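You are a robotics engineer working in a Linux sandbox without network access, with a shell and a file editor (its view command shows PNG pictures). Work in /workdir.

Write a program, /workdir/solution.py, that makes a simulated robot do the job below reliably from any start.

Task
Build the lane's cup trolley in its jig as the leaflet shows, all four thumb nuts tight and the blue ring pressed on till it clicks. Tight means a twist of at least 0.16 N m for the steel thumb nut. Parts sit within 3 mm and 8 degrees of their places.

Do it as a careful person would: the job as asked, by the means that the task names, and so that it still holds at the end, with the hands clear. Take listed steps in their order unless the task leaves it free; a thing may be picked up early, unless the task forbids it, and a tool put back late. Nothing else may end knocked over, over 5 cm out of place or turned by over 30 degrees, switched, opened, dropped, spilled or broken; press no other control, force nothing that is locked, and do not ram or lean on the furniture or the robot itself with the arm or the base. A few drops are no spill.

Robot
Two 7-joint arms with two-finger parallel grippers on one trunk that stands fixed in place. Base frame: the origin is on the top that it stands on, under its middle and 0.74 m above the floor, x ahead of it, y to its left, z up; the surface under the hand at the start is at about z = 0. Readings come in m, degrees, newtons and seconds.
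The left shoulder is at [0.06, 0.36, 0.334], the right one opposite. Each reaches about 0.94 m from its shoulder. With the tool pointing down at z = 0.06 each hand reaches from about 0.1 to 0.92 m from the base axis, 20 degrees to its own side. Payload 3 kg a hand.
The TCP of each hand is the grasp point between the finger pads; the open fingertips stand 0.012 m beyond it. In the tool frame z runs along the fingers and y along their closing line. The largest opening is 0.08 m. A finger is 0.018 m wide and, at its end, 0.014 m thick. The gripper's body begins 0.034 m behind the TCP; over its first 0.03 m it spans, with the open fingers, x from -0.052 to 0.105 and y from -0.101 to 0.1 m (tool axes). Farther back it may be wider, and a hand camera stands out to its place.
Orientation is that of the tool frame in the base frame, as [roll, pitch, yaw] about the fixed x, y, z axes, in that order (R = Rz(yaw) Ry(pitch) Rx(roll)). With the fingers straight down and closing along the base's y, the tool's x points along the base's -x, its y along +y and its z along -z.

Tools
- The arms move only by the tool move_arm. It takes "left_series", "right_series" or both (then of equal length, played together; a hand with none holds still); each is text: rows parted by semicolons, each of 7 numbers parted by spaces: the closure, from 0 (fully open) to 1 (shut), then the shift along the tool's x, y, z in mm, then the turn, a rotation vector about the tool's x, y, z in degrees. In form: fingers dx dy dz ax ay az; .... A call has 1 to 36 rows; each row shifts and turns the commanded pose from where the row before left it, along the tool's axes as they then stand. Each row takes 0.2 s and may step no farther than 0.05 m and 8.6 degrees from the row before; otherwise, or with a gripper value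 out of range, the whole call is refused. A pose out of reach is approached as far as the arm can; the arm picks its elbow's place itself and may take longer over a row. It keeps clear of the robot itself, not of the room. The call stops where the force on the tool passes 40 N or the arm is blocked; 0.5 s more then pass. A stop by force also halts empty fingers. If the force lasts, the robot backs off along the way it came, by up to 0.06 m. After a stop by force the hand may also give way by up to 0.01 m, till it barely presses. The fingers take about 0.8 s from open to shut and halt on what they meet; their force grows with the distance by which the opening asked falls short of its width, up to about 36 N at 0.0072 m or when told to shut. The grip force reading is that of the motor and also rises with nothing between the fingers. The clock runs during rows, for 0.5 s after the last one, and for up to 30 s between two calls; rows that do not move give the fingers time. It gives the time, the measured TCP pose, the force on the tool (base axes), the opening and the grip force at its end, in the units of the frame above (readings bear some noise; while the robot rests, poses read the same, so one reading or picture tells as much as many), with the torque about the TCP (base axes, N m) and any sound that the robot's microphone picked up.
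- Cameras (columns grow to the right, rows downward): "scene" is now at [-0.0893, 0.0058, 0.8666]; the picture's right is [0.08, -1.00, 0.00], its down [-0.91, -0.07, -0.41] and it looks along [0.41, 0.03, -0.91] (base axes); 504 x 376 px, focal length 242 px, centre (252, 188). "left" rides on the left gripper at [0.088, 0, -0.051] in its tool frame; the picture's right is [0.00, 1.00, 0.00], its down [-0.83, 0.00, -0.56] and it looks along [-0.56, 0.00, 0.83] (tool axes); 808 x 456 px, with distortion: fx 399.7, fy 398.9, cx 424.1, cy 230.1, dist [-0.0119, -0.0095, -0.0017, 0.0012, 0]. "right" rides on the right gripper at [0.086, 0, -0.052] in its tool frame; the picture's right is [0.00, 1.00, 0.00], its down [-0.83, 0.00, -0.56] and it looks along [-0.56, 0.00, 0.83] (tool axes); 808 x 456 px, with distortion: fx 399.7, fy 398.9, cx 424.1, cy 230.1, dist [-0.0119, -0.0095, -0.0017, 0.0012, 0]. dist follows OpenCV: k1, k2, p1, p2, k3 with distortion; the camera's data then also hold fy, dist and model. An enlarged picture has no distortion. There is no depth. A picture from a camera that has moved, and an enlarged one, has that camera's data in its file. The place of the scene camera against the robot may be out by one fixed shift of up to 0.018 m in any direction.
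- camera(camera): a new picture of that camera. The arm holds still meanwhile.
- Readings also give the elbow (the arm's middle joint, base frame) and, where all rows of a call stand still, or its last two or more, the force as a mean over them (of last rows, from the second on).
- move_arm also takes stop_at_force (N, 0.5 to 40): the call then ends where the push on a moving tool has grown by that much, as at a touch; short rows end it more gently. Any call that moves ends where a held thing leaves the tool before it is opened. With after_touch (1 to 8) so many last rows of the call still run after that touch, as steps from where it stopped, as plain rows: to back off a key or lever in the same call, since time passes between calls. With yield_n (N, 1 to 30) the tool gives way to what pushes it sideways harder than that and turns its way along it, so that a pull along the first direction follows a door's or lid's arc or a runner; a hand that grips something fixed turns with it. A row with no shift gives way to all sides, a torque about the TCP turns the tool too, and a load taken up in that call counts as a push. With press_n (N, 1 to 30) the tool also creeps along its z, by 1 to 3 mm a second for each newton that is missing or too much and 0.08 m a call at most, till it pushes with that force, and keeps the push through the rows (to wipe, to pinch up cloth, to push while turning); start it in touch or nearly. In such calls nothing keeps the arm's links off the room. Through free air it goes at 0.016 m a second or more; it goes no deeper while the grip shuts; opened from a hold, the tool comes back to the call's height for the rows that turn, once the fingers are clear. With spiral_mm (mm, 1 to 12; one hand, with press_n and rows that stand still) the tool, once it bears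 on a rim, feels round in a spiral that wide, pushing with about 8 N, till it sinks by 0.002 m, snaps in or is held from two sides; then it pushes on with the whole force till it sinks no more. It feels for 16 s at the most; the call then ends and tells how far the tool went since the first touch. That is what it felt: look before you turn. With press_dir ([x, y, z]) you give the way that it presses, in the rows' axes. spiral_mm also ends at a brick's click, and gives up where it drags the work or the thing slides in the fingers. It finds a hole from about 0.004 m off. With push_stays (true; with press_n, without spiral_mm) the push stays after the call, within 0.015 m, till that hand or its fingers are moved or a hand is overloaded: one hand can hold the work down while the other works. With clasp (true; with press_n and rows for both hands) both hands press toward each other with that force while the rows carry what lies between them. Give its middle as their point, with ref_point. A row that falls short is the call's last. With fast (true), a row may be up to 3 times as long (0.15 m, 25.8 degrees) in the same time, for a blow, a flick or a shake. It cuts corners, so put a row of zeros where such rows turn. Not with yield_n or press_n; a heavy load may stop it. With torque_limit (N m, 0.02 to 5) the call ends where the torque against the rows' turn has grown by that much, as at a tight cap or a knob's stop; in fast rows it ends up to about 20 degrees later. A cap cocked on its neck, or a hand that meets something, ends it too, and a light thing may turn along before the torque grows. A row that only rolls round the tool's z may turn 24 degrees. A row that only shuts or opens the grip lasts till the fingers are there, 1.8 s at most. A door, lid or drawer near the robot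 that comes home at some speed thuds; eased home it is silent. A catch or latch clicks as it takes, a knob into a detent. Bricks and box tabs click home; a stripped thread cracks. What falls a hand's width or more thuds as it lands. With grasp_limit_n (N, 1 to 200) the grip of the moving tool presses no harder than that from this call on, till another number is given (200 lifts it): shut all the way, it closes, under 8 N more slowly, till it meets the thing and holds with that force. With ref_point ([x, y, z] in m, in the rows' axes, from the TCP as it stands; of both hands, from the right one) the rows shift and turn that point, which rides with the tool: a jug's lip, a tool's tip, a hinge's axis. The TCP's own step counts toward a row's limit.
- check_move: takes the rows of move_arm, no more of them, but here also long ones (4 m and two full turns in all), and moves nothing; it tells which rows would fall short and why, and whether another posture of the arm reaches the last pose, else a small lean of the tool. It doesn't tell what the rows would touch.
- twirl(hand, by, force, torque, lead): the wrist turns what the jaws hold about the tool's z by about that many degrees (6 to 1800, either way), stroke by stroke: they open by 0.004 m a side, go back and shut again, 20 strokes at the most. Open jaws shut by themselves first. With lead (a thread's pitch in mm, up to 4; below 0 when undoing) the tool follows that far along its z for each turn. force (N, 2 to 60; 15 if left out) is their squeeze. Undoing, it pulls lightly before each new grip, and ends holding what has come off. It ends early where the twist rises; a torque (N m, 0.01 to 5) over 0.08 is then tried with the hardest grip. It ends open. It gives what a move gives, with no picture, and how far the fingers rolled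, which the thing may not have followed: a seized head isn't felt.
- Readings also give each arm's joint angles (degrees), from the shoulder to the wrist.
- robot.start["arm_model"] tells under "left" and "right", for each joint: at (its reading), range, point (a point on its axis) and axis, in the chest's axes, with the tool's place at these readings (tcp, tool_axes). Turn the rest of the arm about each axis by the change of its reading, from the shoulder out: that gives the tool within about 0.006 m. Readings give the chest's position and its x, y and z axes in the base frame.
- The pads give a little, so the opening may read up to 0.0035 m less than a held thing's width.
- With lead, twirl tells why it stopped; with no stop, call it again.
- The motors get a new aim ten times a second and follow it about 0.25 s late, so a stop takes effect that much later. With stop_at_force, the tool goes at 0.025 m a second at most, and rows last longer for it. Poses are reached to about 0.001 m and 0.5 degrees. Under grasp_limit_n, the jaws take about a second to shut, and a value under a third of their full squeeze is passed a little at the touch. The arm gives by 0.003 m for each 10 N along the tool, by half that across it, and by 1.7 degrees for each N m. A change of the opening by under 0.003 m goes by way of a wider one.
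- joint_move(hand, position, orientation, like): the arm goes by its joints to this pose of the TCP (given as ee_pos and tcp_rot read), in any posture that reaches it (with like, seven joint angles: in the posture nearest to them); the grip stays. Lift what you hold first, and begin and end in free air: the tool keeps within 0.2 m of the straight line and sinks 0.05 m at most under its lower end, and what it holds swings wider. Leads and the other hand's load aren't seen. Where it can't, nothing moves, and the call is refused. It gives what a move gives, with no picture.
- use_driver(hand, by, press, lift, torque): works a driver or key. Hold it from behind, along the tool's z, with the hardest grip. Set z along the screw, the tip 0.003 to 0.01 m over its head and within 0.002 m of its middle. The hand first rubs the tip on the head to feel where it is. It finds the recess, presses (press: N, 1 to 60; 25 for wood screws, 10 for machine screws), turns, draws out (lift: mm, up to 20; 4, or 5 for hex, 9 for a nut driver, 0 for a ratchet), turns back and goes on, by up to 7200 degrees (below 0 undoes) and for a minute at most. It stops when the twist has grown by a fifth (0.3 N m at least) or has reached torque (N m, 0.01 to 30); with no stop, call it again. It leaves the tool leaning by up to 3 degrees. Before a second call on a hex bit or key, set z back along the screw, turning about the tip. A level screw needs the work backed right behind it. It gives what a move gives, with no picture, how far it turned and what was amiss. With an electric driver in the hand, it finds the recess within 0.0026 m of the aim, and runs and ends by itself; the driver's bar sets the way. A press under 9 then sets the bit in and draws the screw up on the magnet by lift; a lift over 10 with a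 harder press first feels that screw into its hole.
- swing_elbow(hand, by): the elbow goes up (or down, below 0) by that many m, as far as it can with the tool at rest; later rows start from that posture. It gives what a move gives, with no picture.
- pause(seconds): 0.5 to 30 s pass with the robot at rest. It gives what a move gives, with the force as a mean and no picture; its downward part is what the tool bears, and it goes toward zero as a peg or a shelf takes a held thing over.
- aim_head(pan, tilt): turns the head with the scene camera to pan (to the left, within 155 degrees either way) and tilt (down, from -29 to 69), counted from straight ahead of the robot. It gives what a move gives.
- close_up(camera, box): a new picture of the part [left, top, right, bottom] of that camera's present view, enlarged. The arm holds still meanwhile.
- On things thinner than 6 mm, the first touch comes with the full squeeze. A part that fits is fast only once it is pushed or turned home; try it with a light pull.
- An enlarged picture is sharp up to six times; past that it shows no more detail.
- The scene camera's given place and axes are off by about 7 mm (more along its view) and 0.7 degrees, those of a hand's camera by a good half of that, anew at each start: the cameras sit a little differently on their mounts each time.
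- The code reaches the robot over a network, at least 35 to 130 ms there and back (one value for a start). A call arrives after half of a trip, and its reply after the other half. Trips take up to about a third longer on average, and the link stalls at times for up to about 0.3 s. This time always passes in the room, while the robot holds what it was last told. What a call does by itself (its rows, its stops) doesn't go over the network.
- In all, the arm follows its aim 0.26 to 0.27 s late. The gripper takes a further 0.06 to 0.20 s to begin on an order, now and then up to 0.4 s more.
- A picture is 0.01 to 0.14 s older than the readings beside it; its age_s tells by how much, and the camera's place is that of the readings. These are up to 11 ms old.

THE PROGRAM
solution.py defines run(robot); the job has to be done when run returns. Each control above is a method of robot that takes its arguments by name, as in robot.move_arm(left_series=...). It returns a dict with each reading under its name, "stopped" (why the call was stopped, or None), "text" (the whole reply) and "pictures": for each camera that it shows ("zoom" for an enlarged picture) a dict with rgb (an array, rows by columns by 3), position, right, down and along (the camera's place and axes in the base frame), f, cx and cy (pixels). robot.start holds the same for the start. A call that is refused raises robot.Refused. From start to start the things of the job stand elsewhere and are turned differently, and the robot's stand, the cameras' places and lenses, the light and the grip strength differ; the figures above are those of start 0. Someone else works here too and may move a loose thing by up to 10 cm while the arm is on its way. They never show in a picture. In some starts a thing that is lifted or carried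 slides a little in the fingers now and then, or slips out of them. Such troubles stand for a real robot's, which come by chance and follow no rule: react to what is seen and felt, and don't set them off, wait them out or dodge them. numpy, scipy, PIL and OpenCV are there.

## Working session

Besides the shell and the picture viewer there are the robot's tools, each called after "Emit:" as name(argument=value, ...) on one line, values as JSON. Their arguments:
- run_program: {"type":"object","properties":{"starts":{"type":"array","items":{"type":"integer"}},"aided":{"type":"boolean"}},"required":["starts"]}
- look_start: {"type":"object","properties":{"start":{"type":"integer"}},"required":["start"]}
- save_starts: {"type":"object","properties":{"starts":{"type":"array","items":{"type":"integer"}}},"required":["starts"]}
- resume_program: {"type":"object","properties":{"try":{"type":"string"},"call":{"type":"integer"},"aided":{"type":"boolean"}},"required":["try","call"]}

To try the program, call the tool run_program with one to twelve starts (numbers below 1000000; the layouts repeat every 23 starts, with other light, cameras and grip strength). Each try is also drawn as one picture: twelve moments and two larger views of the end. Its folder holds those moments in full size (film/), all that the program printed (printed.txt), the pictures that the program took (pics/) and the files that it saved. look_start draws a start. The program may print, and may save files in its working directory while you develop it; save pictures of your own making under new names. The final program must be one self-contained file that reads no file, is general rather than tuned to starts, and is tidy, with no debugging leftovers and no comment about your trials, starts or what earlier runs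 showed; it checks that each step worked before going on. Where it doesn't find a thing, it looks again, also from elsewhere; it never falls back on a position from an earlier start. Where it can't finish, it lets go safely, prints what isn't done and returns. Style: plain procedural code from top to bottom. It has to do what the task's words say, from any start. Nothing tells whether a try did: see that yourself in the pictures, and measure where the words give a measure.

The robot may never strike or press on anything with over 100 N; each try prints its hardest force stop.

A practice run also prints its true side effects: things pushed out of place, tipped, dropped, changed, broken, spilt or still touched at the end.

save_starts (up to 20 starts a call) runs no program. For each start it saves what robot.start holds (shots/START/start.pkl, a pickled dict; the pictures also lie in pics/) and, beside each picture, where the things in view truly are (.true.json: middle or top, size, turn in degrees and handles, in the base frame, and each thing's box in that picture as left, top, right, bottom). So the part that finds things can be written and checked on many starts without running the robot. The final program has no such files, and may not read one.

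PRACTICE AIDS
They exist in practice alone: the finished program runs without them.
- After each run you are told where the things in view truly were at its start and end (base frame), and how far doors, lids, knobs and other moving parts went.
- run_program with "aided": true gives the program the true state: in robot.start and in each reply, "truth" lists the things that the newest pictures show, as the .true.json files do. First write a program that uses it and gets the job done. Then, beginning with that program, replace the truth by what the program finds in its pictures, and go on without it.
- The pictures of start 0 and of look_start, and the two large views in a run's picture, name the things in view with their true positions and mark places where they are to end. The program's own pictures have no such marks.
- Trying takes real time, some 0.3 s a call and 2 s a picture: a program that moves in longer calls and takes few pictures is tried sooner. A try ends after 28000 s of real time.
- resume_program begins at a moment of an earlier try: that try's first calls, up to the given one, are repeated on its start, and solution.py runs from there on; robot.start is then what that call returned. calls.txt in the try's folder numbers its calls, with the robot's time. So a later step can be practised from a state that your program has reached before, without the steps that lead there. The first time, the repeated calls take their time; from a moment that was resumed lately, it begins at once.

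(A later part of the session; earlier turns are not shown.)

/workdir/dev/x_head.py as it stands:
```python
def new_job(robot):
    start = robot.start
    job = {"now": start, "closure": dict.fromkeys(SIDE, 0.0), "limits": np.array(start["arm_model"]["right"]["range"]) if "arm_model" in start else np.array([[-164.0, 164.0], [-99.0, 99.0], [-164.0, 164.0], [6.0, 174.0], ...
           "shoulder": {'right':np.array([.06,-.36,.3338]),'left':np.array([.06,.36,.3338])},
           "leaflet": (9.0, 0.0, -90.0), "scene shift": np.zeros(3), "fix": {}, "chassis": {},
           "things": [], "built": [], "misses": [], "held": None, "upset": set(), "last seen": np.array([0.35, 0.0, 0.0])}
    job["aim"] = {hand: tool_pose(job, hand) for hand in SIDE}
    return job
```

```bash
cd /workdir; cat src/60_work* src/70_run*; cat dev/hook2.py; cat dev/ed.py; cat dev/jobs.py; cat dev/w.sh dev/s.sh
```

```text
# ---------------------------------------------------------------- building

def carrying_poses(held, foot, yaws):
    """Tool poses that bring a held part upright to a place, at each of some yaws."""
    axes = turn(2, yaws) @ held["axes"].T
    return foot - axes @ held["foot"], axes


def foot_height(job):
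    position, axes = tool_pose(job, job["held"]["hand"])
    return (position + axes @ job["held"]["foot"])[2]


def wound_back(job, hand, step):
    """The yaw at which a hand begins its strokes on a nut."""
    outward = from_frame(job["chassis"][hand], (*step[1], 0)) - job["shoulder"][hand]
    return np.degrees(np.arctan2(outward[1], outward[0])) + WOUND_BACK[hand]


def bring_over(robot, job, step):
    """Carries the held part over its place; gives its yaw there, or None if this grip or this hand won't do."""
    (kind, place, _, seat), held = step, job["held"]
    hand, chassis = held["hand"], job["chassis"][held["hand"]]
    if not abs(lean_of(held["axes"])) < 5 or (kind == "nut" and hand != job["hands"][0]):
        return None
    foot = from_frame(chassis, (*place, seat))
    yaws = chassis[2] + np.arange(0, 360, 180 if kind in ("clamp", "deck") else 15)
    if kind == "nut":
        yaws = np.array([wound_back(job, hand, step) - yaw_of(held["axes"].T)])
    targets, axes = carrying_poses(held, foot, yaws)
    costs = crowding(obstacles(job), targets, axes, opening_for(held["width"], 0.008)) if kind != "nut" else np.zeros(1)
    _, index = reach(robot, job, {hand: 0}, targets, axes, costs)
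    log('== over', kind, hand, index, None if index is None else costs[index])  # dev
    return None if index is None else yaws[index]


def see_deck_in_hand(robot, job):
    """Corrects how the deck lies in the fingers by what the hand's camera shows."""
    held = job["held"]
    view = hand_view(robot, job, held["hand"])
    position, axes = tool_pose(job, held["hand"])
    foot, turned, share = fit_deck([dict(view, clear_rows=len(view["rgb"]))], position + axes @ held["foot"],
                                   axes @ held["axes"], np.array([100, 100, 100, 20, 20, 3]))
    log('   deck in hand', held['foot'] * 1000, (foot - position) @ axes * 1000, Rotation.from_matrix(turned @ (axes @ held['axes']).T).as_rotvec(degrees=True), share)  # dev
    if share > 0.35:
        held["foot"], held["axes"] = (foot - position) @ axes, axes.T @ turned


def press_ring(robot, job, hand):
    """Lets go of a ring that has not clicked and presses on its rim with the fingertips; raises Dropped if in vain."""
    let_go(robot, job, hand, PARTS["ring"]["width"])
    rim = from_frame(job["chassis"][hand], (0, 0, DECK_TOP + PARTS["ring"]["height"] + FINGERTIP))
    set_fingers(robot, job, hand, PARTS["ring"]["width"] - 0.014)
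    slide(robot, job, hand, rim + [0, 0, 0.025], pointing_down(yaw_of(job["aim"][hand][1])))
    text = slide(robot, job, hand, rim - [0, 0, 0.003], step=0.004, stop_at_force=6)["text"]
    text += press(robot, job, hand, 15, press_n=28)
    log('   pressed', tool_pose(job, hand)[0][2] - rim[2], 'snap' in text)  # dev
    home = "snap" in text or abs(tool_pose(job, hand)[0][2] - rim[2]) < 0.0015
    back_out(robot, job, hand)
    if not home:
        raise Dropped(hand)
    return True


def lower_in(robot, job, step, yaw):
    """Lowers the held part onto its place, feeling for the way if it meets a rim; tells whether it went in."""
    (kind, place, touch, seat), hand = step, job["held"]["hand"]
    if kind == "deck":
        see_deck_in_hand(robot, job)
    target, axes = carrying_poses(job["held"], from_frame(job["chassis"][hand], (*place, seat)), yaw)
    above = target + [0, 0, touch - seat + 0.004]
    slide(robot, job, hand, above + [0, 0, 0.02], axes)
    line_up(robot, job, hand, above, axes)
    text = slide(robot, job, hand, at_height(job["aim"][hand][0], target[2] - 0.003), step=0.004, stop_at_force=6)["text"]
    log('   lowered', foot_height(job), seat)  # dev
    if "snap" not in text and (kind == "ring" or foot_height(job) > seat + 0.002):
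        text = press(robot, job, hand, 10, press_n=22 if kind == "ring" else 10, spiral_mm=4, press_dir=(-axes[2]).tolist())
        log('   spiralled', foot_height(job), seat)  # dev
    return "snap" in text or (press_ring(robot, job, hand) if kind == "ring" else foot_height(job) < seat + 0.0025)


def roll(robot, job, hand, angle, pace, sink=0.0, **options):
    """Turns the tool about its own axis, with a row for the fingers before and a row of rest after.

    Tells whether the torque ended the turn.
    """
    count = int(np.ceil(abs(angle) / pace))
    closure = job["closure"][hand]
    rows = [(0, 0)] + [(sink / count, angle / count)] * count + [(0, 0)]
    position, axes = job["aim"][hand]
    job["aim"][hand] = position + sink * axes[:, 2], axes @ turn(2, angle)
    text = ";".join(f"{closure:.3f} 0 0 {depth * 1000:.3f} 0 0 {by:.3f}" for depth, by in rows)
    return "torque" in (note(job, hand, robot.move_arm(**{hand + "_series": text}, **options))["stopped"] or "")


def tighten(robot, job, hand, step):
    """Runs a nut down its stud and tightens it until it holds against the proof torque.

    The fingertips are kept clear of the deck, since rubbing on it would feel like a tight nut.
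    """
    def wind_back():
        job["closure"][hand] = 1 - (width + 0.009) / OPENING
        turned = wrap(start - yaw_of(job["aim"][hand][1]) - 150) + 150
        roll(robot, job, hand, -turned, 24, min(tips_over_deck() - 0.0035, NUT_PITCH * turned / 360))

    def tips_over_deck():
        return tool_pose(job, hand)[0][2] - FINGERTIP - DECK_TOP

    width, start = PARTS["nut"]["width"], yaw_of(job["aim"][hand][1])
    job["held"] = None
    set_fingers(robot, job, hand, width + 0.009)
    line_up(robot, job, hand, from_frame(job["chassis"][hand], (*step[1], step[3] + 0.015)), pointing_down(start))
    for _ in range(18):
        job["closure"][hand] = 1 - (width - 0.003) / OPENING
        seated = roll(robot, job, hand, STROKE, 24, torque_limit=0.07)
        if job["now"][hand + "_grip_width"] < width - 0.0015:
            raise Dropped(hand)
        wind_back()
        if seated:
            set_fingers(robot, job, hand, 0, grasp_limit_n=36)
            roll(robot, job, hand, 60, 4)
            wind_back()
            set_fingers(robot, job, hand, 0)
            tight = roll(robot, job, hand, 60, 2, torque_limit=PROOF_TORQUE)
            log('   proof', tight or None, tips_over_deck())  # dev
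            if tight and tips_over_deck() > 0.0012:
                return
            wind_back()
    raise RuntimeError("a nut turns on and on without getting tight")


def in_place(robot, job, hand, step):
    """Whether a coloured part shows in its place now that the hand has left it."""
    kind, place, _, seat = step
    view, chassis = hand_view(robot, job, hand), job["chassis"][hand]
    share = view["colours"][kind][cover_of(view, placed(kind, from_frame(chassis, (*place, seat)), turn(2, chassis[2])))].mean()
    log('   in place', kind, share)  # dev
    return share > 0.2


def tighten_fallen(robot, job, step):
    """Tightens a nut that has fallen onto its stud."""
    hand = job["hands"][0]
    target = from_frame(job["chassis"][hand], (*step[1], step[3] + PARTS["nut"]["grip"]))
    if not reach(robot, job, {hand: 0}, target, pointing_down([wound_back(job, hand, step)]), np.zeros(1))[0]:
        raise RuntimeError("a nut on its stud is out of reach")
    tighten(robot, job, hand, step)
    let_go(robot, job, hand, PARTS["nut"]["width"])


def fit_part(robot, job, step):
    """Fetches a part and fits it; gives the step that is done.

    A part that won't go in is put down and taken anew, and one that falls is looked for.
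    """
    kind = step[0]
    hands = dict(zip(job["hands"], (0, 150 if kind == "nut" else 25)))
    for _ in range(10):
        try:
            fallen = take(robot, job, hands, kind)
            if fallen:
                log('!! on its stud')  # dev
                tighten_fallen(robot, job, fallen)
                return fallen
            hand, width = job["held"]["hand"], job["held"]["width"]
            yaw = bring_over(robot, job, step)
            if yaw is not None and lower_in(robot, job, step, yaw):
                if kind == "nut":
                    tighten(robot, job, hand, step)
                let_go(robot, job, hand, width)
                if kind in COLOURS and not in_place(robot, job, hand, step):
                    raise Dropped(hand)
                return step
            log('!! not in' if yaw is not None else '   hand over')  # dev
            if yaw is not None:
                job["upset"].add(kind)
            elif abs(lean_of(job["held"]["axes"])) < 5:
                hands[hand] += 100
            back_out(robot, job, hand)
            put_down(robot, job, min(hands, key=hands.get))
        except Dropped as drop:
            log('!! dropped')  # dev
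            job["upset"].add(kind)
            let_go(robot, job, drop.args[0], PARTS[kind]["width"])
            list_things(job, scene_view(robot, job))
    raise RuntimeError(f"the {kind} won't go in")


def stand_clear(robot, job):
    """Puts down what is still held and folds both arms away."""
    try:
        if job["held"]:
            back_out(robot, job, job["held"]["hand"])
            put_down(robot, job, job["hands"][0])
    except (Dropped, RuntimeError, robot.Refused):
        print("The held part could not be put down.")
    job["held"] = None
    for hand in SIDE:
        try:
            park(robot, job, hand)
        except (RuntimeError, robot.Refused) as trouble:
            print("Not clear:", trouble)


def run(robot):
    robot = Spy(robot)  # dev
    start = robot.start
    job = {"now": start, "closure": dict.fromkeys(SIDE, 0.0), "limits": np.array(start["arm_model"]["right"]["range"]),
           "shoulder": {hand: np.add(start["chest position"], start["arm_model"][hand]["point"][0]) for hand in SIDE},
           "leaflet": (9.0, 0.0, -90.0), "scene shift": np.zeros(3), "fix": {}, "chassis": {},
           "things": [], "misses": [], "built": [], "held": None, "upset": set(),
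           "last seen": np.array([0.35, 0.0, 0.0])}
    job["aim"] = {hand: tool_pose(job, hand) for hand in SIDE}
    robot.job = job  # dev
    try:
        survey(robot, job)
        for step in STEPS[:LAST]:
            while step not in job["built"]:
                job["built"].append(fit_part(robot, job, step))
        print("The trolley is built.")
    except (RuntimeError, robot.Refused) as trouble:
        print("Stopped:", trouble)
        print("Not done:", ", ".join(step[0] for step in STEPS if step not in job["built"]))
    stand_clear(robot, job)


_close_on=close_on; _dropped=set(); _rng=None; _fit_part=fit_part
def close_on(robot,job,hand,thing,grip):
    global _rng
    if _rng is None: _rng=np.random.default_rng(int(robot.start['left_ee_pos'][0]*1e4+robot.start['right_ee_pos'][0]*1e5))
    ok=_close_on(robot,job,hand,thing,grip); n=len(job['built'])
    if ok and n not in _dropped:
        _dropped.add(n)
        if _rng.random()<DROP.get(thing['kind'],0):
            pos,axes=job['aim'][hand]; way=at_height(job['jig'],0)-at_height(pos,0); v=unit(way)*min(.035,norm(way)/4)
            loose_=1-min(job['held']['width']+.002,.08)/.08
            rows=lambda v:';'.join(f"{c:.3f} "+' '.join(f'{x:.2f}' for x in axes.T@v*1000)+' 0 0 0' for c in (loose_,)*4)
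            if _rng.random()>.35 or 'every row' not in robot.check_move(**{hand+'_series':rows(v)})['text']:
                v=np.array([0,0,.01]); slide(robot,job,hand,pos-[0,0,.04]); pos=pos-[0,0,.04]
            log('!! forced',thing['kind'],pos,v)
            robot.move_arm(**{hand+'_series':rows(v)}); job['aim'][hand]=pos+4*v,axes
            set_fingers(robot,job,hand,0)
    return ok
def tighten(robot,job,hand,step):
    job['held']=None
def fit_part(robot,job,step):
    try: return _fit_part(robot,job,step)
    except RuntimeError as e:
        log('!! FAILED',str(e)); print('FAILED',len(job['built']),e); stand_clear(robot,job)
        job['misses']=[]; list_things(job,scene_view(robot,job)); return step
DROP=dict(clamp=.6,tag=.7,bush=.45,wheel=.2,deck=.8,nut=1,ring=.7)
def ed(name,*pairs):
    import glob
    f=glob.glob('/workdir/src/'+name+'*')[0]; s=open(f).read()
    for a,b in zip(pairs[::2],pairs[1::2]):
        assert s.count(a)==1,(name,s.count(a),a[:60]); s=s.replace(a,b)
    open(f,'w').write(s)
def fn(name,func,new):
    """replace a whole top-level function"""
    import glob,re
    f=glob.glob('/workdir/src/'+name+'*')[0]; s=open(f).read()
    m=re.search(r'^def '+func+r'\(.*?(?=^\S|\Z)',s.replace('\ndef '+func+'(','\ndef '+func+'(',1),re.S|re.M)
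    i=m.start(); j=re.search(r'\n\n\n(?=\S)|\n*\Z',s[i:]).start()+i
    s=s[:i]+new.strip('\n')+s[j:] if new else s[:i]+s[j:].lstrip('\n'); open(f,'w').write(s)
exec(open('/workdir/dev/drops.py').read())
exec(open('/workdir/dev/x_head.py').read())
cv2.setNumThreads(1)
import time
def job_of(d,R=None):
    R=R or load2(d); L=open(d+'/log.txt').read().replace('np.float64','')
    w=re.search(r'^work \S+ (.*)',L,re.M).group(1); a=[float(x) for x in re.findall(r'-?\d+\.\d+(?:e-?\d+)?',w)]
    ch={}; last=None
    for l in L.split('\n'):
        m=re.match(r'  #(\d+) picture (\w+)',l)
        if m: last=m.group(2)
        if l.startswith('jig fit'):
            n=np.array(json.loads(l[8:l.index(']')+1]))/1000; x,y,yaw=n[6:9]+n[9:12]; ch[last]=(x,y,a[2]+wrap(np.degrees(yaw)-a[2],180)); h=last
    sh=at_height(ch[h],0)-at_height(a[:2],0)
    class rb: start=R[-1]['now']
    job=new_job(rb); job.update(jig=ch[h],chassis=ch,leaflet=(a[3]+sh[0],a[4]+sh[1],a[5])); job['scene shift']=sh
    job['hands']=sorted(SIDE, key=lambda hand: to_frame(job["leaflet"], job["shoulder"][hand])[1])
    return job
def scene_of(job,R,n):
    """stitched scene view whose first tile is the first scene picture from call n on"""
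    T=[r for r in R if r['cam']=='scene' and r['n']>=n][:6]; v=stitched([pic_of(r) for r in T])
    return dict(v,place=v['place']+job['scene shift']),[t for r in T for t in r['T']]
#!/bin/sh
# w.sh RUN FROM TO : log between call numbers, compact
sed -e 's/np.float64//g; s/np.int64//g; s/, /,/g' runs/$1/log.txt | awk -v a=$2 -v b=$3 '/^  #/{n=substr($1,2)+0} n>=a&&n<=b' | sed -e "s/'stops so far[^']*',\?//; s/\[\]//; s/; the commanded pose.*//; s/ {} / /; s/stopped in row/stop/; s/ hand): the/)/; s/force on the tool/F/; s/(the readings are from after the stop)//" | { if [ -z "$J" ]; then sed -E 's/ \[-?[0-9]+(,-?[0-9]+){6}\]//'; else cat; fi; } | cut -c1-${W:-190}
#!/bin/sh
# s.sh RUN FROM TO : log without plain moves
sed -e 's/np.float64//g; s/np.int64//g; s/, /,/g' runs/$1/log.txt | awk -v a=$2 -v b=$3 '/^  #/{n=substr($1,2)+0} n>=a&&n<=b' | grep -v '^  #[0-9]* [mj] .*\[\] *$' | grep -v '^  #[0-9]* [mj] .*[]}] *$' | grep -v 'picture scene\|REFUSED' | sed -E 's/([0-9]\.[0-9]{3})[0-9]{3,}/\1/g' | cut -c1-${W:-200}
```

```bash
cd /workdir; cat src/40_see* src/45_parts*
```

```text
# ---------------------------------------------------------------- pictures

def balanced(rgb):
    """A picture with its colours scaled so that the bench has a set colour."""
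    rgb = rgb.astype(np.float32) / 255
    coarse = cv2.blur(rgb, (5, 5))[::4, ::4].copy()
    hue, saturation, value = np.moveaxis(cv2.cvtColor(coarse, cv2.COLOR_RGB2HSV), -1, 0)
    bench = coarse[(np.abs(hue - 170) < 35) & (saturation > 0.15) & (value > 0.15)]
    if len(bench) < 200:
        return rgb
    tint = np.median(bench / bench.sum(1, keepdims=True), 0)
    return (rgb * BENCH / tint / np.percentile(bench.sum(1), 70)).astype(np.float32)


def view_of(picture, rgb):
    """A balanced picture with its camera, and its pixels sorted by colour."""
    u, _, v = np.linalg.svd(np.array([picture["right"], picture["down"], picture["along"]]).T)
    smooth = cv2.GaussianBlur(rgb, (0, 0), 0.9)
    hue, saturation, value = np.moveaxis(cv2.cvtColor(smooth, cv2.COLOR_RGB2HSV), -1, 0)
    hue = wrap(hue - 150) + 150
    colours = {kind: (hue > low) & (hue < high) & (saturation > least) & (value > 0.08)
               for kind, (low, high, least) in COLOURS.items()}
    coloured = np.any(list(colours.values()), 0)
    teal = (np.minimum(smooth[..., 1], smooth[..., 2]) - smooth[..., 0]) / np.maximum(value, 0.05)
    bench = (np.clip((teal - 0.09) / 0.1, 0, 1) * ~coloured).astype(np.float32)
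    return dict(rgb=smooth, value=value.copy(), colours=colours, bench=bench, grey=(1 - bench) * ~coloured,
                place=np.array(picture["position"], float), axes=u @ v, f=picture["f"],
                centre=np.array([picture["cx"], picture["cy"]]), clear_rows=len(rgb))


def remounted(view, fix):
    """The view with its camera shifted and turned in its own axes."""
    return dict(view, place=view["place"] + view["axes"] @ fix[:3],
                axes=view["axes"] @ Rotation.from_rotvec(fix[3:]).as_matrix())


def stitched(tiles):
    """One view from enlarged pictures that a camera took without moving."""
    f = tiles[0]["f"]
    corners = np.array([[-tile["cx"] * f / tile["f"], -tile["cy"] * f / tile["f"]] for tile in tiles])
    size = (corners.max(0) - corners.min(0)).astype(int) + tiles[0]["rgb"].shape[1::-1]
    canvas = np.zeros((size[1], size[0], 3), np.float32)
    for tile, corner in zip(tiles, corners - corners.min(0)):
        shift = np.c_[np.eye(2) * f / tile["f"], corner]
        cv2.warpAffine(balanced(tile["rgb"]), shift, tuple(size.tolist()), canvas, borderMode=cv2.BORDER_TRANSPARENT)
    return view_of(dict(tiles[0], cx=-corners[:, 0].min(), cy=-corners[:, 1].min()), canvas)


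def project(view, points):
    seen = (points - view["place"]) @ view["axes"]
    return view["centre"] + view["f"] * seen[..., :2] / np.maximum(seen[..., 2:], 1e-3)


def on_level(view, pixels, z):
    """Where the rays through pixels meet a level plane."""
    slopes = (np.asarray(pixels, float) - view["centre"]) / view["f"]
    rays = slopes @ view["axes"][:, :2].T + view["axes"][:, 2]
    return view["place"] + rays * (z - view["place"][2]) / np.minimum(rays[..., 2:], -1e-6)


def in_picture(view, pixels, margin=1):
    return ((pixels >= margin) & (pixels <= np.array(view["value"].shape[::-1]) - 1 - margin)).all(-1)


def sample(image, pixels):
    """The image's values at an array of pixels, two levels deep; 0 outside."""
    return cv2.remap(image, pixels.astype(np.float32), None, cv2.INTER_LINEAR)


def cover_of(view, points, grow=0):
    """The pixels that the hull of some points covers, and so many more round them."""
    mask = np.zeros(view["value"].shape, np.uint8)
    cv2.fillConvexPoly(mask, cv2.convexHull(project(view, points).astype(np.int32)), 1)
    return cv2.dilate(mask, np.ones((2 * grow + 1,) * 2)) > 0


def from_above(view, middle, half, cell, z):
    """A level grid about a point, and the view's bench, grey and value layers over it."""
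    steps = np.arange(-round(half / cell), round(half / cell) + 1) * cell
    points = grid(steps, steps).reshape(len(steps), len(steps), 3) + at_height(middle, z)
    pixels = project(view, points)
    return (points, *(sample(view[layer], pixels) for layer in ("bench", "grey", "value")))


def mean_over(layer, cell, radius, inside):
    """The layer's mean over a shape, given as a test on x and y, centred on each cell."""
    steps = np.arange(-round(radius / cell), round(radius / cell) + 1) * cell
    kernel = inside(*np.meshgrid(steps, steps, indexing="ij")).astype(np.float32)
    return cv2.filter2D(layer.astype(np.float32), -1, kernel / kernel.sum(), borderType=cv2.BORDER_CONSTANT)


def ring_mean(layer, cell, inner, outer, heading=0, spread=181):
    return mean_over(layer, cell, outer, lambda x, y: (np.hypot(x, y) >= inner) & (np.hypot(x, y) <= outer)
                     & (np.abs(wrap(np.degrees(np.arctan2(y, x)) - heading)) < spread))


def beyond_box(x, y, yaw, half):
    """How far points lie outside a turned rectangle."""
    cos, sin = np.cos(np.radians(yaw)), np.sin(np.radians(yaw))
    return np.maximum(np.abs(x * cos + y * sin) - half[0], np.abs(y * cos - x * sin) - half[1])


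def peaks(score, least, size):
    found = np.argwhere((score > least) & (score == ndimage.maximum_filter(score, size)))
    return sorted(map(tuple, found), key=lambda cell: -score[cell])


def circle(radius, z, count=24):
    angles = np.linspace(0, 2 * np.pi, count, endpoint=False)
    return np.c_[radius * np.cos(angles), radius * np.sin(angles), np.full(count, z)]


# ---------------------------------------------------------------- the jig and the leaflet

def find_jig(view, middle, half, cell, yaws):
    """The best match for a dark frame with bench around it and the chassis in it: score and frame."""
    points, bench, grey, value = from_above(view, middle, half, cell, PLATE_TOP)
    dark = grey * np.clip((0.55 - value) / 0.15, 0, 1)
    best = (-np.inf, None)
    for yaw in yaws:
        score = (mean_over(dark, cell, 0.14, lambda x, y: np.abs(beyond_box(x, y, yaw, PLATE) + 0.007) < 0.006)
                 + mean_over(bench, cell, 0.14, lambda x, y: np.abs(beyond_box(x, y, yaw, PLATE) - 0.007) < 0.006)
                 - mean_over(bench, cell, 0.14, lambda x, y: beyond_box(x, y, yaw, CHASSIS) < 0))
        at = np.unravel_index(score.argmax(), score.shape)
        best = max(best, (score[at], (*points[at][:2], yaw)), key=lambda match: match[0])
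    return best


def find_leaflet(view, jig):
    """The frame at the middle of the leaflet's foot, which runs along one side of the jig; or None."""
    along, out = np.arange(-0.4, 0.4, 0.002), np.arange(0.07, 0.4, 0.002)
    best = (0.5, None)
    for yaw in jig[2] + np.arange(-8, 9, 2.0)[:, None] + [0, 180]:
        for frame in ((jig[0], jig[1], heading) for heading in yaw):
            pixels = project(view, from_frame(frame, grid(along, out)).reshape(len(along), len(out), 3))
            bench, paper = sample(view["bench"], pixels), sample(view["grey"] * (view["value"] > 0.4), pixels)
            step = np.minimum(np.roll(bench, 3, 1), np.roll(paper, -2, 1))[:, 3:-3]
            step = ndimage.uniform_filter(step, (round(LEAFLET_LENGTH / 0.002), 3), mode="constant")
            i, j = np.unravel_index(step.argmax(), step.shape)
            if step[i, j] > best[0]:
                best = step[i, j], (*from_frame(frame, [along[i], out[j + 3], 0])[:2], wrap(frame[2]))
    return best[1]


def on_leaflet(job, view, point):
    """Whether the camera sees the leaflet where it would see this point."""
    camera, point = to_frame(job["leaflet"], [view["place"], point])
    normal = turn(0, -LEAFLET_LEAN) @ [0, 1, 0]
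    share = -(camera @ normal) / ((point - camera) @ normal)
    hit = camera + share * (point - camera)
    return share > 0 and abs(hit[0]) < LEAFLET_LENGTH / 2 + 0.005 and 0 < hit[2] < LEAFLET_HEIGHT + 0.01


def box_edges(half, z, count=30):
    """Points on a level rectangle, with their outward normals."""
    shares = np.linspace(-0.92, 0.92, count)
    points = np.vstack([grid(shares, [1]), grid(shares, [-1]), grid([1], shares), grid([-1], shares)])
    return points * [*half, 0] + [0, 0, z], np.repeat([[0, 1, 0], [0, -1, 0], [1, 0, 0], [-1, 0, 0]], count, 0)


def find_edges(view, points, normals, signs, reach):
    """The sharpest edge across each point: its pixel, the direction across it, and whether it is plain to see.

    A sign says that the outside is the brighter (1), the darker (-1) or either (0).
    """
    pixels = project(view, points)
    across = unit(project(view, points + 1e-4 * np.cross(normals, [0, 0, 1])) - pixels)[:, ::-1] * [-1, 1]
    across *= np.sign(((project(view, points + 1e-4 * normals) - pixels) * across).sum(1))[:, None]
    steps = np.arange(-reach - 0.5, reach + 0.6, 0.5)
    strips = pixels[:, None] + steps[:, None] * across[:, None]
    slope = np.gradient(sample(view["rgb"], strips), axis=1)
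    slope = np.where(signs[:, None] == 0, norm(slope) / np.sqrt(3), slope[..., 1] * signs[:, None])
    rows, top = np.arange(len(points)), slope[:, 1:-1].argmax(1) + 1
    before, peak, after = (slope[rows, top + k] for k in (-1, 0, 1))
    offsets = steps[top] + 0.5 * np.clip(0.5 * (before - after) / np.minimum(before - 2 * peak + after, -1e-9), -1, 1)
    return pixels + offsets[:, None] * across, across, (peak > 0.006) & in_picture(view, strips, 3).all(1)


def fit_edges(views, guess, place, prior, reaches):
    """Fits a model's numbers to the edges in some views; gives them and the share of the edges that agree.

    place(numbers, view) gives the view as it is to be read, and the model's points, normals, signs and visibility.
    """
    def misses(numbers):
        models = (place(numbers, view) for view in views)
        return np.concatenate([((project(view, points) - pixels) * across).sum(1)[plain]
                               for (view, points, *_), (pixels, across, plain) in zip(models, edges)])

    numbers = np.array(guess, float)
    for reach in reaches:
        edges, expected = [], 0
        for view in views:
            view, points, normals, signs, visible = place(numbers, view)
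            pixels, across, plain = find_edges(view, points, normals, signs, reach)
            edges.append((pixels, across, plain & visible))
            expected += (visible & in_picture(view, project(view, points), 6)).sum()
        numbers = least_squares(lambda x: np.r_[misses(x), (x - guess) * prior], numbers, x_scale=1e-3,
                                loss="cauchy", f_scale=max(0.4, reach / 6), max_nfev=20).x
    return numbers, (np.abs(misses(numbers)) < 0.8).sum() / max(expected, 40)


def place_jig(numbers, view):
    """The plate's and the chassis's edges for a camera fix, the plate's frame and the chassis's."""
    view = remounted(view, numbers[:6])
    plate, chassis = ((x, y, np.degrees(yaw)) for x, y, yaw in (numbers[6:9], numbers[6:9] + numbers[9:12]))
    (rim, normals), top = box_edges(PLATE, PLATE_TOP), box_edges(CHASSIS, CHASSIS_TOP)[0]
    points = np.vstack([from_frame(plate, rim), from_frame(chassis, top)])
    normals, signs = np.tile(normals @ turn(2, plate[2]).T, (2, 1)), np.repeat([1, -1], len(rim))
    return view, points, normals, signs, (signs < 0) | (((view["place"] - points) * normals).sum(1) < 0)


def socket_first(views, jig):
    """The jig's frame, turned round if the tag's socket shows at the other side of the chassis."""
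    frames, matches = [jig, (jig[0], jig[1], wrap(jig[2] + 180))], []
    for frame in frames:
        rim = from_frame(frame, circle(SOCKET, SOCKET_TOP, 48) + [*TAG_PLACE, 0])
        found = [(view, *find_edges(view, rim, unit(rim - rim.mean(0)), np.zeros(48), 4)) for view in views]
        matches.append(sum((plain & (norm(pixels - project(view, rim)) < 1.2)).sum() for view, pixels, _, plain in found))
    log('socket', matches)  # dev
    return frames[int(matches[1] > 1.5 * matches[0])]


def fit_jig(views, jig):
    """A hand camera's fix and the chassis's frame from views of the jig, or None."""
    matches = [find_jig(view, jig, 0.18, 0.002, jig[2] + np.arange(-4, 5, 2.0)) for view in views]
    views = [(view, frame) for view, (score, frame) in zip(views, matches) if score > 1.1]
    if len(views) < 3:
        return None
    shifts = np.vstack([np.c_[-view["axes"][:2], np.eye(2)] for view, _ in views] + [0.05 * np.eye(3, 5)])
    start = np.linalg.lstsq(shifts, np.r_[np.ravel([frame[:2] for _, frame in views]), 0, 0, 0], rcond=None)[0]
    guess = np.r_[start[:3], 0, 0, 0, start[3:], np.radians(np.mean([frame[2] for _, frame in views])), 0, 0, 0]
    prior = np.r_[[30] * 3, [60] * 3, [1] * 3, [300, 300, 30]]
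    numbers, share = fit_edges([view for view, _ in views], guess, place_jig, prior, (9, 6, 4, 2, 2))
    x, y, yaw = numbers[6:9] + numbers[9:12]
    log('jig fit', numbers * 1000, np.degrees(yaw), share, len(views))  # dev
    if share < 0.35:
        return None
    return numbers[:6], socket_first([remounted(view, numbers[:6]) for view, _ in views], (x, y, np.degrees(yaw)))



# ---------------------------------------------------------------- the loose parts

def loose(kind, foot, axes, miss):
    """A part on the bench; `miss` tells by how much its picture differs from what it should be."""
    return dict(kind=kind, foot=foot, axes=axes, miss=miss, level=0.0)


def middle_of(kind):
    return np.array([0, 0, PARTS[kind]["height"] / 2])


def centre_of(thing):
    return thing["foot"] + thing["axes"] @ middle_of(thing["kind"])


def outline_of(kind):
    """Points whose hull is the part, in its own axes."""
    if kind in SHAPES:
        return np.vstack([circle(radius, z) for radius, *ends in SHAPES[kind][0] for z in ends])
    half = CHASSIS if kind == "deck" else (CLAMP_LENGTH / 2, PARTS[kind]["width"] / 2)
    return np.vstack([grid([-1, 1], [-1, 1]) * [*half, 0] + [0, 0, z] for z in (0, PARTS[kind]["height"])])


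def resting(kind, spot, axes):
    """The foot of a part that rests with its middle over a spot."""
    return spot - at_height(axes @ middle_of(kind), (outline_of(kind) @ axes[2]).min())


def placed(kind, foot, axes):
    return foot + outline_of(kind) @ axes.T


def fit_outline(view, contour, points, guess, pose, prior=0):
    """Fits the numbers of pose(numbers) = (foot, axes) so that the points' hull matches a contour.

    Gives the numbers and the mismatch in metres.
    """
    directions = circle(1, 0)[:, :2].T
    seen = (contour @ directions).max(0)
    pixel = norm(pose(guess)[0] - view["place"]) / view["f"]

    def misses(numbers):
        foot, axes = pose(numbers)
        pixels = np.clip(project(view, foot + points @ axes.T), 0, view["value"].shape[::-1])
        miss = (pixels @ directions).max(0) - seen
        return miss - np.clip(miss.mean(), -1, 1.5)

    numbers = least_squares(lambda x: np.r_[misses(x), (x - guess) * prior], guess, x_scale="jac", loss="soft_l1",
                            max_nfev=25).x
    return numbers, np.sqrt(np.mean(misses(numbers) ** 2)) * pixel


def standing(numbers):
    return at_height(numbers, 0), turn(2, np.degrees(numbers[2]) if len(numbers) > 2 else 0)


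def patches(view, kind):
    """Contours of the patches that have this part's colour."""
    mask = view["colours"][kind].astype(np.uint8)
    if kind != "ring":
        mask = cv2.morphologyEx(mask, cv2.MORPH_OPEN, np.ones((3, 3)))
    mask = cv2.morphologyEx(mask, cv2.MORPH_CLOSE, np.ones((5, 5)))
    contours = cv2.findContours(mask, cv2.RETR_EXTERNAL, cv2.CHAIN_APPROX_NONE)[0]
    return [contour[:, 0].astype(np.float32) for contour in contours]


def find_coloured(view, kind):
    """Patches of a part's colour and of about its size."""
    least = 0.3 * np.prod(np.sort(np.ptp(outline_of(kind), axis=0))[:2])
    for contour in patches(view, kind):
        depth = (on_level(view, contour.mean(0), 0.01) - view["place"]) @ view["axes"][:, 2]
        if depth > 1.5 or not least < cv2.contourArea(cv2.convexHull(contour)) * (depth / view["f"]) ** 2 < 0.006:
            continue
        flat = on_level(view, contour, PARTS[kind]["height"] / 2)[:, :2]
        guess = flat.mean(0)
        if kind == "clamp":
            long_way = np.linalg.svd(flat - guess, full_matrices=False)[2][0]
            guess = np.r_[guess, np.arctan2(long_way[1], long_way[0])]
        numbers, miss = fit_outline(view, contour, outline_of(kind), guess, standing)
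        yield loose(kind, *standing(numbers), miss)


def holes_on_top(view, clamp):
    """Whether the clamp shows its two holes in its upper face."""
    top = np.vstack([circle(radius, PARTS["clamp"]["height"], 12) for radius in (0.001, 0.0025)])
    spots = np.array([top + [x, 0, 0] for x in (-0.016, 0.016, -0.006, 0.006)])
    shades = np.percentile(sample(view["value"], project(view, clamp["foot"] + spots @ clamp["axes"].T)), 15, axis=1)
    log('   holes', shades)  # dev
    return shades[:2].mean() < 0.75 * shades[2:].mean()


def drawing(view, kind, foot, axes, half):
    """A round part as the camera would see it, with a number for each kind of surface and for the ground round it."""
    cylinders, bores, _ = SHAPES[kind]
    corner = project(view, foot + axes @ middle_of(kind)) - half

    def paint(canvas, points, label):
        if len(points) > 2:
            pixels = np.round((project(view, foot + points @ axes.T) - corner) * 16).astype(np.int32)
            cv2.fillConvexPoly(canvas, cv2.convexHull(pixels), label, shift=4)

    canvas, beyond = np.zeros((2, 2 * half + 1, 2 * half + 1), np.uint8)
    cv2.circle(canvas, (half, half), half, 1, -1)
    sight, normals = unit(view["place"] - foot - axes @ middle_of(kind)), circle(1, 0, 48) @ axes.T
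    near = int(sight @ axes[:, 2] > 0)
    mirrors_ceiling = (normals @ sight > 0) & (2 * (normals @ sight) * normals[:, 2] > sight[2])
    for radius, *ends in cylinders if near else cylinders[::-1]:
        rims = np.array([circle(radius, z, 48) for z in ends])
        paint(canvas, rims.reshape(-1, 3), 2)
        paint(canvas, rims[:, mirrors_ceiling].reshape(-1, 3), 3)
        paint(canvas, rims[near], 4)
    paint(canvas, circle(bores[near], near * PARTS[kind]["height"]), 5)
    paint(beyond, circle(bores[1 - near], (1 - near) * PARTS[kind]["height"]), 1)
    return np.where((canvas == 5) & (beyond == 1), 1, canvas)


def is_built(job, kind, points):
    """Whether a part of this kind has been built in at each of some points."""
    return np.any([(other == kind) & (norm((foot - points)[..., :2]) < 0.015) for other, foot, _ in built_parts(job)], 0)


def edge_field(image, floor):
    """The direction of an image's edges as a doubled angle, fading where the slope is under a floor."""
    down, right = np.gradient(image)
    return np.float32([right ** 2 - down ** 2, 2 * right * down] / (right ** 2 + down ** 2 + floor ** 2))


def match_drawing(view, layers, kind, spots, axes):
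    """How well a part's drawing fits with the part at each of a grid of spots.

    The first two layers are the picture's edges; the drawing's surfaces are to explain the contrast in the others.
    """
    spot = spots[:spots.shape[1]].mean((0, 1))
    foot = resting(kind, spot, axes)
    centres = project(view, spots + foot + axes @ middle_of(kind) - spot)
    middle = centres.mean((0, 1)).round()
    scale = view["f"] / ((spot - view["place"]) @ view["axes"][:, 2])
    half = round(scale * (norm(outline_of(kind) - middle_of(kind)).max() + 0.004))
    play = int(np.abs(centres - middle).max()) + 2
    windows = [cv2.getRectSubPix(layer, (2 * (half + play) + 1,) * 2, tuple(middle.tolist())) for layer in layers]
    labels = drawing(view, kind, foot, axes, half)

    def total(window, mask):
        return cv2.matchTemplate(window, mask.astype(np.float32), cv2.TM_CCORR)

    drawn = edge_field(cv2.GaussianBlur(np.float32([0, 0, 1, 1, 2, 3])[labels], (0, 0), 0.8), 0.2)
    edges = (total(windows[0], drawn[0]) + total(windows[1], drawn[1])) / (2.6 * np.hypot(*drawn).sum() ** 0.85)
    masks = [labels == label for label in np.unique(labels)[1:]]
    sums = np.array([[total(window, mask) for window in windows[2:]] for mask in masks])
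    even = (sums.sum(0) ** 2).sum(0) / np.count_nonzero(labels)
    explained = sum((part ** 2).sum(0) / mask.sum() for part, mask in zip(sums, masks)) - even
    contrast = total(sum(window ** 2 for window in windows[2:]), labels > 0) - even
    return sample(np.float32(0.65 * edges + 0.35 * explained / (contrast + 0.003 * labels.size)), centres - middle + play)


def settle_round(job, views, thing):
    """Gives a round part the resting pose that fits the views best; tells how well, and its lead over other tilts."""
    kind = thing["kind"]
    layers = [[*edge_field(np.log(view["rgb"].mean(2) + 0.05), 0.015),
               *([view["grey"], 3 * view["value"]] if kind == "nut" else [np.float32(view["colours"][kind])])]
              for view in views]
    steps = np.arange(-0.012, 0.0121, 0.0004)
    flat = at_height(centre_of(thing), thing["level"]) + grid(steps, steps).reshape(len(steps), len(steps), 3)
    rises = (0, -0.004, -0.008, 0.002, 0.005, 0.01, 0.015) if len(views) > 1 else (0,)
    spots = np.vstack([flat + [0, 0, rise] for rise in rises if thing["level"] + rise > -0.001])
    doubt, matches = 0.03 * (spots[..., 2] != thing["level"]) + is_built(job, kind, spots), []
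    for tilt in SHAPES[kind][2]:
        for heading in range(0, 360, 15) if tilt % 180 else [0]:
            axes = turn(2, heading) @ turn(0, tilt)
            fit = np.mean([match_drawing(view, seen, kind, spots, axes) for view, seen in zip(views, layers)], 0)
            fit -= doubt + 0.03 * (tilt % 90 > 10)
            best = spots.reshape(-1, 3)[fit.argmax()]
            near = (fit > fit.max() - 0.015) & (norm(spots - best) < 0.002)
            matches.append((fit.max(), tilt, spots[near].mean(0), axes))
    fit, tilt, spot, axes = max(matches, key=lambda match: match[0] + 0.07 * (len(views) == 1 and match[1] == 0))
    thing.update(foot=resting(kind, spot, axes), axes=axes, level=spot[2])
    log('   settled', kind, len(views), tilt, spot, fit, max(match[0] for match in matches if match[1] != tilt))  # dev
    return fit, fit - max(match[0] for match in matches if match[1] != tilt)


def find_nuts(view, middle, half, cell):
    """Grey spots with bench around them; a round one is the likelier to be a nut."""
    rim = circle(PARTS["nut"]["width"] / 2, PARTS["nut"]["height"], 48)
    points, bench, grey, _ = from_above(view, middle, half, cell, rim[0, 2])
    disc = np.min([ring_mean(grey, cell, 0.005, 0.0095, heading, 31) for heading in range(0, 360, 60)], 0)
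    sides = np.sort([ring_mean(bench, cell, 0.0135, 0.017, heading, 23) for heading in range(0, 360, 45)], 0)
    score = np.maximum(disc, 0.7 * ring_mean(grey, cell, 0, 0.0065)) * (sides.mean(0) + sides[0] / 2) / 1.5

    def place(numbers, _):
        return view, rim + at_height(numbers, 0), circle(1, 0, 48), np.zeros(48), np.ones(48, bool)

    for at in peaks(score, 0.42, round(0.024 / cell)):
        spot, _ = fit_edges([view], points[at][:2], place, 300, (3, 2))
        yield loose("nut", at_height(spot, 0), np.eye(3), 0.004 * (1 - score[at]))


def find_nuts_on_work(job, view):
    """Spots on the jig's plate, the deck and its black disc that are lighter or darker than the rest."""
    def cover(outline, heights, grow):
        return cover_of(view, from_frame(job["jig"], np.vstack([outline + [0, 0, z] for z in heights])), grow)

    plate, deck = (grid([-1, 1], [-1, 1]) * [*half, 0] for half in (PLATE, CHASSIS))
    odd = np.zeros_like(view["value"])
    for surface in (cover(plate, [PLATE_TOP], 0) & ~cover(deck, [PLATE_TOP, DECK_TOP], 2),
                    cover(deck, [DECK_TOP], 0) & ~cover(circle(PARTS["deck"]["radius"], 0), [DECK_TOP, BOSS_TOP], 2),
                    cover(circle(DECK_DISC - 0.002, 0), [BOSS_TOP], 0)):
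        if surface.any():
            odd[surface] = np.abs(np.log((view["value"][surface] + 0.05) / (np.median(view["value"][surface]) + 0.05))) > 0.17
    for kind, foot, axes in built_parts(job):
        odd[cover_of(view, placed(kind, foot, axes), 1) & (kind == "nut")] = 0
    points, _, odd, _ = from_above(dict(view, grey=view["grey"] * odd), job["jig"], 0.16, 0.001, middle_of("nut")[2])
    score = ring_mean(odd, 0.001, 0, 0.01)
    for at in peaks(score, 0.4, 24):
        yield loose("nut", at_height(points[at], 0), np.eye(3), 0.004 * (1 - score[at]))


def find_decks(view, middle, half, level):
    """Black discs in the middle of a light oblong, of the size that a deck has on this level."""
    cell = 0.002
    points, _, grey, value = from_above(view, middle, half, cell, level + 0.018)
    sheet = np.min([ring_mean(value * grey, cell, 0.028, 0.036, heading, 31) for heading in range(0, 360, 60)], 0)
    score = (1 - ring_mean(value, cell, 0, 0.019) / np.maximum(sheet, 0.02)) * (ring_mean(grey, cell, 0, 0.036) > 0.8)
    for at in peaks(score, 0.25, 25):
        points_near, _, grey, value = from_above(view, points[at], 0.09, cell, level + 0.01)
        light = grey * (value > 0.6 * sheet[at])
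        x, y = np.moveaxis(points_near[..., :2] - points[at][:2], -1, 0)
        beyond = [beyond_box(x, y, yaw, CHASSIS) for yaw in range(180)]
        match = [light[np.abs(far + 0.006) < 0.006].mean() - light[np.abs(far - 0.006) < 0.006].mean() for far in beyond]
        if max(match) > 0.3:
            disc = on_level(view, project(view, points[at]), 0.018)
            yield loose("deck", at_height(disc, 0.004), turn(2, np.argmax(match)), 0.0)


def fit_deck(views, foot, axes, prior):
    """The deck's foot and axes from its edges, its holes and its black disc, with the share of them that agree."""
    rim, outward = box_edges(CHASSIS, DECK_THICKNESS)
    rounds = [circle(DECK_DISC, PARTS["deck"]["height"], 48)]
    rounds += [circle(DECK_HOLE, DECK_THICKNESS, 12) + [*stud, 0] for stud in STUDS]
    points = np.vstack([rim] + rounds)
    normals = np.vstack([outward] + [unit(round_ - round_.mean(0)) for round_ in rounds])
    signs = np.repeat([0, 1, 0], [len(rim), 48, 48])

    def pose(numbers):
        return foot + numbers[:3], Rotation.from_rotvec(numbers[3:]).as_matrix() @ axes

    def place(numbers, view):
        origin, turned = pose(numbers)
        moved = origin + points @ turned.T
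        return view, moved, normals @ turned.T, signs, project(view, moved)[:, 1] < view["clear_rows"]

    numbers, share = fit_edges(views, np.zeros(6), place, prior, (16, 12, 8, 5, 3, 2, 2))
    return *pose(numbers), share


def has_deck(job):
    return any(step[0] == "deck" for step in job["built"])


def lift_onto_work(job, view, thing):
    """Moves a part along the line of sight onto the work or the jig's plate, if it shows there."""
    pixel, levels = project(view, centre_of(thing)), [(CHASSIS_TOP, CHASSIS), (PLATE_TOP, PLATE)]
    if has_deck(job):
        levels = [(BOSS_TOP, [0.75 * DECK_DISC] * 2), (DECK_TOP, CHASSIS)] + levels
    elif thing["kind"] == "deck":
        levels = [(STUD_TOP, PLATE)]
    for level, half in levels:
        spot = on_level(view, pixel, level + middle_of(thing["kind"])[2])
        if beyond_box(*to_frame(job["jig"], spot)[:2], 0, half) < 0.002:
            thing.update(foot=at_height(spot, level), level=level)
            return


def out_of_bounds(job, view, thing):
    """Whether what looks like a loose part belongs to the work, the robot, the leaflet or the wall."""
    centre = centre_of(thing)
    by_robot = min(norm((centre - shoulder)[:2]) for shoulder in job["shoulder"].values()) < 0.11 or norm(centre) < 0.05
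    return (is_built(job, thing["kind"], centre) or (thing["level"] > 0 and thing["kind"] not in job["upset"])
            or by_robot or on_leaflet(job, view, centre) or to_frame(job["leaflet"], centre)[1] > WALL_BEHIND)


def in_plain_view(view, thing, margin):
    """Whether a part, or the middle of a large one, lies in the picture and clear of the fingers."""
    pixels = project(view, thing["foot"] + np.clip(outline_of(thing["kind"]), -0.031, 0.031) @ thing["axes"].T)
    return in_picture(view, pixels, margin).all() and pixels[:, 1].max() < view["clear_rows"] - margin


def find_things(job, view, middle, half, cell, more=()):
    """The loose parts that a view shows about a point. Built parts are blanked out of the view's colours."""
    def sifted(things):
        for thing in things:
            lift_onto_work(job, view, thing)
            if (np.abs(thing["foot"] - middle)[:2].max() < half and in_plain_view(view, thing, 3)
                    and not out_of_bounds(job, view, thing)):
                yield thing

    for kind, foot, axes in built_parts(job):
        if kind in COLOURS:
            view["colours"][kind] &= ~cover_of(view, placed(kind, foot, axes), 4)
    levels = (0, DECK_TOP) if "deck" in job["upset"] else (0,)
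    found = list(sifted(deck for level in levels for deck in find_decks(view, middle, half, level)))[:1]
    nuts = [nut for nut in find_nuts(view, middle, half, cell) if all(
        beyond_box(*(nut["foot"] - deck["foot"])[:2], yaw_of(-deck["axes"]), CHASSIS) > 0.004 for deck in found)]
    others = nuts + list(more) + [thing for kind in COLOURS for thing in find_coloured(view, kind)]
    for thing in sorted(sifted(others), key=lambda thing: thing["miss"]):
        if all(norm(thing["foot"] - other["foot"]) > 0.012 for other in found):
            found.append(thing)
    return found


def clutter_round(view, thing):
    """Posts for the grey and dark things near a part on the bench, such as the deck's rest."""
    points, _, grey, _ = from_above(view, thing["foot"], 0.06, 0.001, 0.01)
    skipped = cover_of(view, placed(thing["kind"], thing["foot"], thing["axes"]), 5)
    skipped[int(view["clear_rows"]):] = True
    taken = (grey > 0.7) & (sample(skipped.astype(np.float32), project(view, points)) == 0) & (thing["level"] < 0.004)
    posts = points[::3, ::3][ndimage.binary_erosion(taken, iterations=2)[::3, ::3]]
    return np.c_[posts, np.full(len(posts), 0.003)]
```

```bash
cd /workdir; W=170 sh dev/s.sh 035_start49 660 720 | head -60
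```

```text
== put down left left (array([0.494,0.24 ,0.   ]),(33.233),(33.031)) nan [-0.5976,0.2571,-0.7594]
== hover nut [0.4884,0.2358,0.011] left 113 164.0
  #669 picture left []
seen [('nut',[0.502,0.2482,0.0],0.1)]
   settled nut 1 180 [0.4986,0.2462,0.0] 0.719 0.636
  #672 picture left []
seen [('nut',[0.4943,0.2478,0.0],0.1)]
   settled nut 2 180 [0.4984,0.246,0.0] 0.562 0.399
== hover nut [0.4984,0.246,0.014] left 167 364.0
  #676 picture left []
seen []
   settled nut 3 180 [0.4985,0.2458,0.0] 0.573 0.396
   grip 3.0 364.0 [0.5015,0.2458,0.0164] 0.038
   held [-1.4858,0.0106,4.0908] 150.0
   hand over
== put down left left (array([0.574,0.288,0.   ]),(40.353),(28.001)) 150.0 [-0.9903,-0.0015,-0.1392]
== hover nut [0.574,0.281,0.011] left 113 164.0
  #694 picture left []
seen [('nut',[0.5718,0.279,0.0],2.2)]
   settled nut 1 90 [0.5714,0.2882,0.0] 0.600 0.364
  #697 picture left []
seen [('nut',[0.5697,0.2887,0.0],1.2)]
   settled nut 2 90 [0.5714,0.2873,0.0] 0.523 0.383
== hover nut [0.5714,0.2803,0.011] left 113 164.0
  #701 picture left []
seen []
   settled nut 3 90 [0.5715,0.2878,0.0] 0.556 0.373
   grip 3.0 164.0 [0.5715,0.294,0.0164] 0.038
   held [-8.399,-0.0061,11.6608] 59.9999
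   hand over
== put down left left (array([0.446,0.288,0.   ]),(29.546),(23.803)) 59.9999 [-0.1392,0.0009,0.9903]
== hover nut [0.446,0.288,0.0] left 0 0.2353
  #718 picture left [('nut',[0.449,0.289,0.007],-89.0,0)]
seen [('nut',[0.4489,0.2902,0.0],0.0)]
   settled nut 1 0 [0.449,0.29,0.0] 0.730 0.585
```

```bash
cd /workdir; grep -n 'ring' runs/035_start49/log.txt | grep -v picture | head -5 | cut -c1-200; n=$(grep -n '== hover ring' runs/035_start49/log.txt | head -1 | cut -d: -f1); tail -n +$n runs/035_start49/log.txt | grep -v '^  #' | sed -e 's/np.float64//g; s/np.int64//g; s/, /,/g' | cut -c1-150 | head -50
```

```text
31:things [('deck', [0.318, -0.048, 0.004], 0.0), ('nut', [0.22, 0.134, 0.0], 0.0), ('nut', [0.201, 0.073, 0.0], 0.0), ('nut', [0.271, 0.264, 0.0], 0.0), ('nut', [0.311, 0.181, 0.0], 0.0), ('bush', [0
110:things [('deck', [0.318, -0.048, 0.004], 0.0), ('nut', [0.22, 0.134, 0.0], 0.0), ('nut', [0.201, 0.073, 0.0], 0.0), ('nut', [0.27, 0.264, 0.0], 0.0), ('nut', [0.31, 0.181, 0.0], 0.0), ('bush', [0.
248:things [('deck', [0.318, -0.048, 0.004], 0.0), ('nut', [0.22, 0.134, 0.0], 0.0), ('nut', [0.201, 0.073, 0.0], 0.0), ('nut', [0.27, 0.264, 0.0], 0.0), ('nut', [0.31, 0.181, 0.0], 0.0), ('bush', [0.
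458:things [('deck', [0.32, -0.036, 0.004], 0.0), ('nut', [0.22, 0.134, 0.0], 0.0), ('nut', [0.201, 0.073, 0.0], 0.0), ('nut', [0.27, 0.264, 0.0], 0.0), ('nut', [0.31, 0.181, 0.0], 0.0), ('ring', [0.1
514:things [('nut', [0.22, 0.134, 0.0], 0.0), ('nut', [0.202, 0.073, 0.0], 0.0), ('nut', [0.27, 0.265, 0.0], 0.0), ('nut', [0.31, 0.181, 0.0], 0.1), ('nut', [0.297, 0.104, 0.047], 0.4), ('ring', [0.14
== hover ring [0.1421,-0.0081,0.0] left 90 0.0
seen [('ring',[0.1383,-0.0062,0.0],0.5)]
   settled ring 1 0 [0.1386,-0.0063,0.0] 0.6947000026702881 0.33390000462532043
   grip 3.0 0.0 [0.1383,-0.0062,0.019] 0.076
   held [0.1356,0.0384,19.7001] 0.1
== over ring left None None
   hand over
== put down left right (array([0.558,0.192,0.   ]),(30.419330561568195),(30.41933056156818)) 0.1 [0.0,-0.0035,1.0]
== hover ring [0.558,0.192,0.0] right 9 0.0
seen [('ring',[0.5582,0.1921,0.0],0.3)]
   settled ring 1 0 [0.5582,0.192,0.0] 0.7639999985694885 0.27720001339912415
   grip 3.0 0.0 [0.5582,0.1921,0.019] 0.076
   held [0.6263,-0.0384,18.9997] 0.0
== over ring right None None
   hand over
== put down right left (array([0.558,0.192,0.   ]),(29.738810100000606),(29.738810100000606)) 0.0 [0.0,0.0035,1.0]
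== hover ring [0.558,0.192,0.0] left 180 0.0
seen [('ring',[0.5581,0.1939,0.0],0.3)]
   settled ring 1 0 [0.5579,0.1942,0.0] 0.7408000230789185 0.33390000462532043
   grip 3.0 0.0 [0.5581,0.1939,0.019] 0.076
   held [0.2261,0.0192,19.0008] 0.0
== over ring left None None
   hand over
== put down left right (array([0.558,0.192,0.   ]),(30.75583618636771),(28.788192478226826)) 0.0 [0.0,-0.0017,1.0]
== hover ring [0.558,0.192,0.0] right 36 0.0
seen [('ring',[0.5588,0.191,0.0],0.3)]
   settled ring 1 0 [0.5587,0.1909,0.0] 0.7348999977111816 0.2702000141143799
   grip 3.0 0.0 [0.5588,0.191,0.019] 0.076
   held [-0.0671,0.0384,18.5013] -0.1
== over ring right None None
   hand over
== put down right left (array([0.558,0.192,0.   ]),(30.018240980177428),(30.018240980177428)) -0.1 [-0.0,-0.0035,1.0]
== hover ring [0.558,0.192,0.0] left 180 0.0
seen [('ring',[0.5579,0.1937,0.0],0.3)]
   settled ring 1 0 [0.5575,0.1941,0.0] 0.7400000095367432 0.3314000070095062
   grip 3.0 0.0 [0.5579,0.1937,0.019] 0.076
   held [0.1362,0.0192,19.0002] 0.0
== over ring left None None
   hand over
== put down left right (array([0.558,0.192,0.   ]),(30.355435714910428),(28.40374811906711)) 0.0 [0.0,-0.0017,1.0]
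== hover ring [0.558,0.192,0.0] right 36 0.0
seen [('ring',[0.5589,0.1911,0.0],0.2)]
   settled ring 1 0 [0.559,0.191,0.0] 0.7529000043869019 0.272599995136261
   grip 3.0 0.0 [0.5589,0.1911,0.019] 0.076
   held [-0.2506,-0.0384,19.6014] 0.0
== over ring right None None
   hand over
== put down right left (array([0.558,0.192,0.   ]),(29.818509019183573),(29.818509019183573)) 0.0 [0.0,0.0035,1.0]
== hover ring [0.558,0.192,0.0] left 180 0.0
seen [('ring',[0.5583,0.1939,0.0],0.4)]
```

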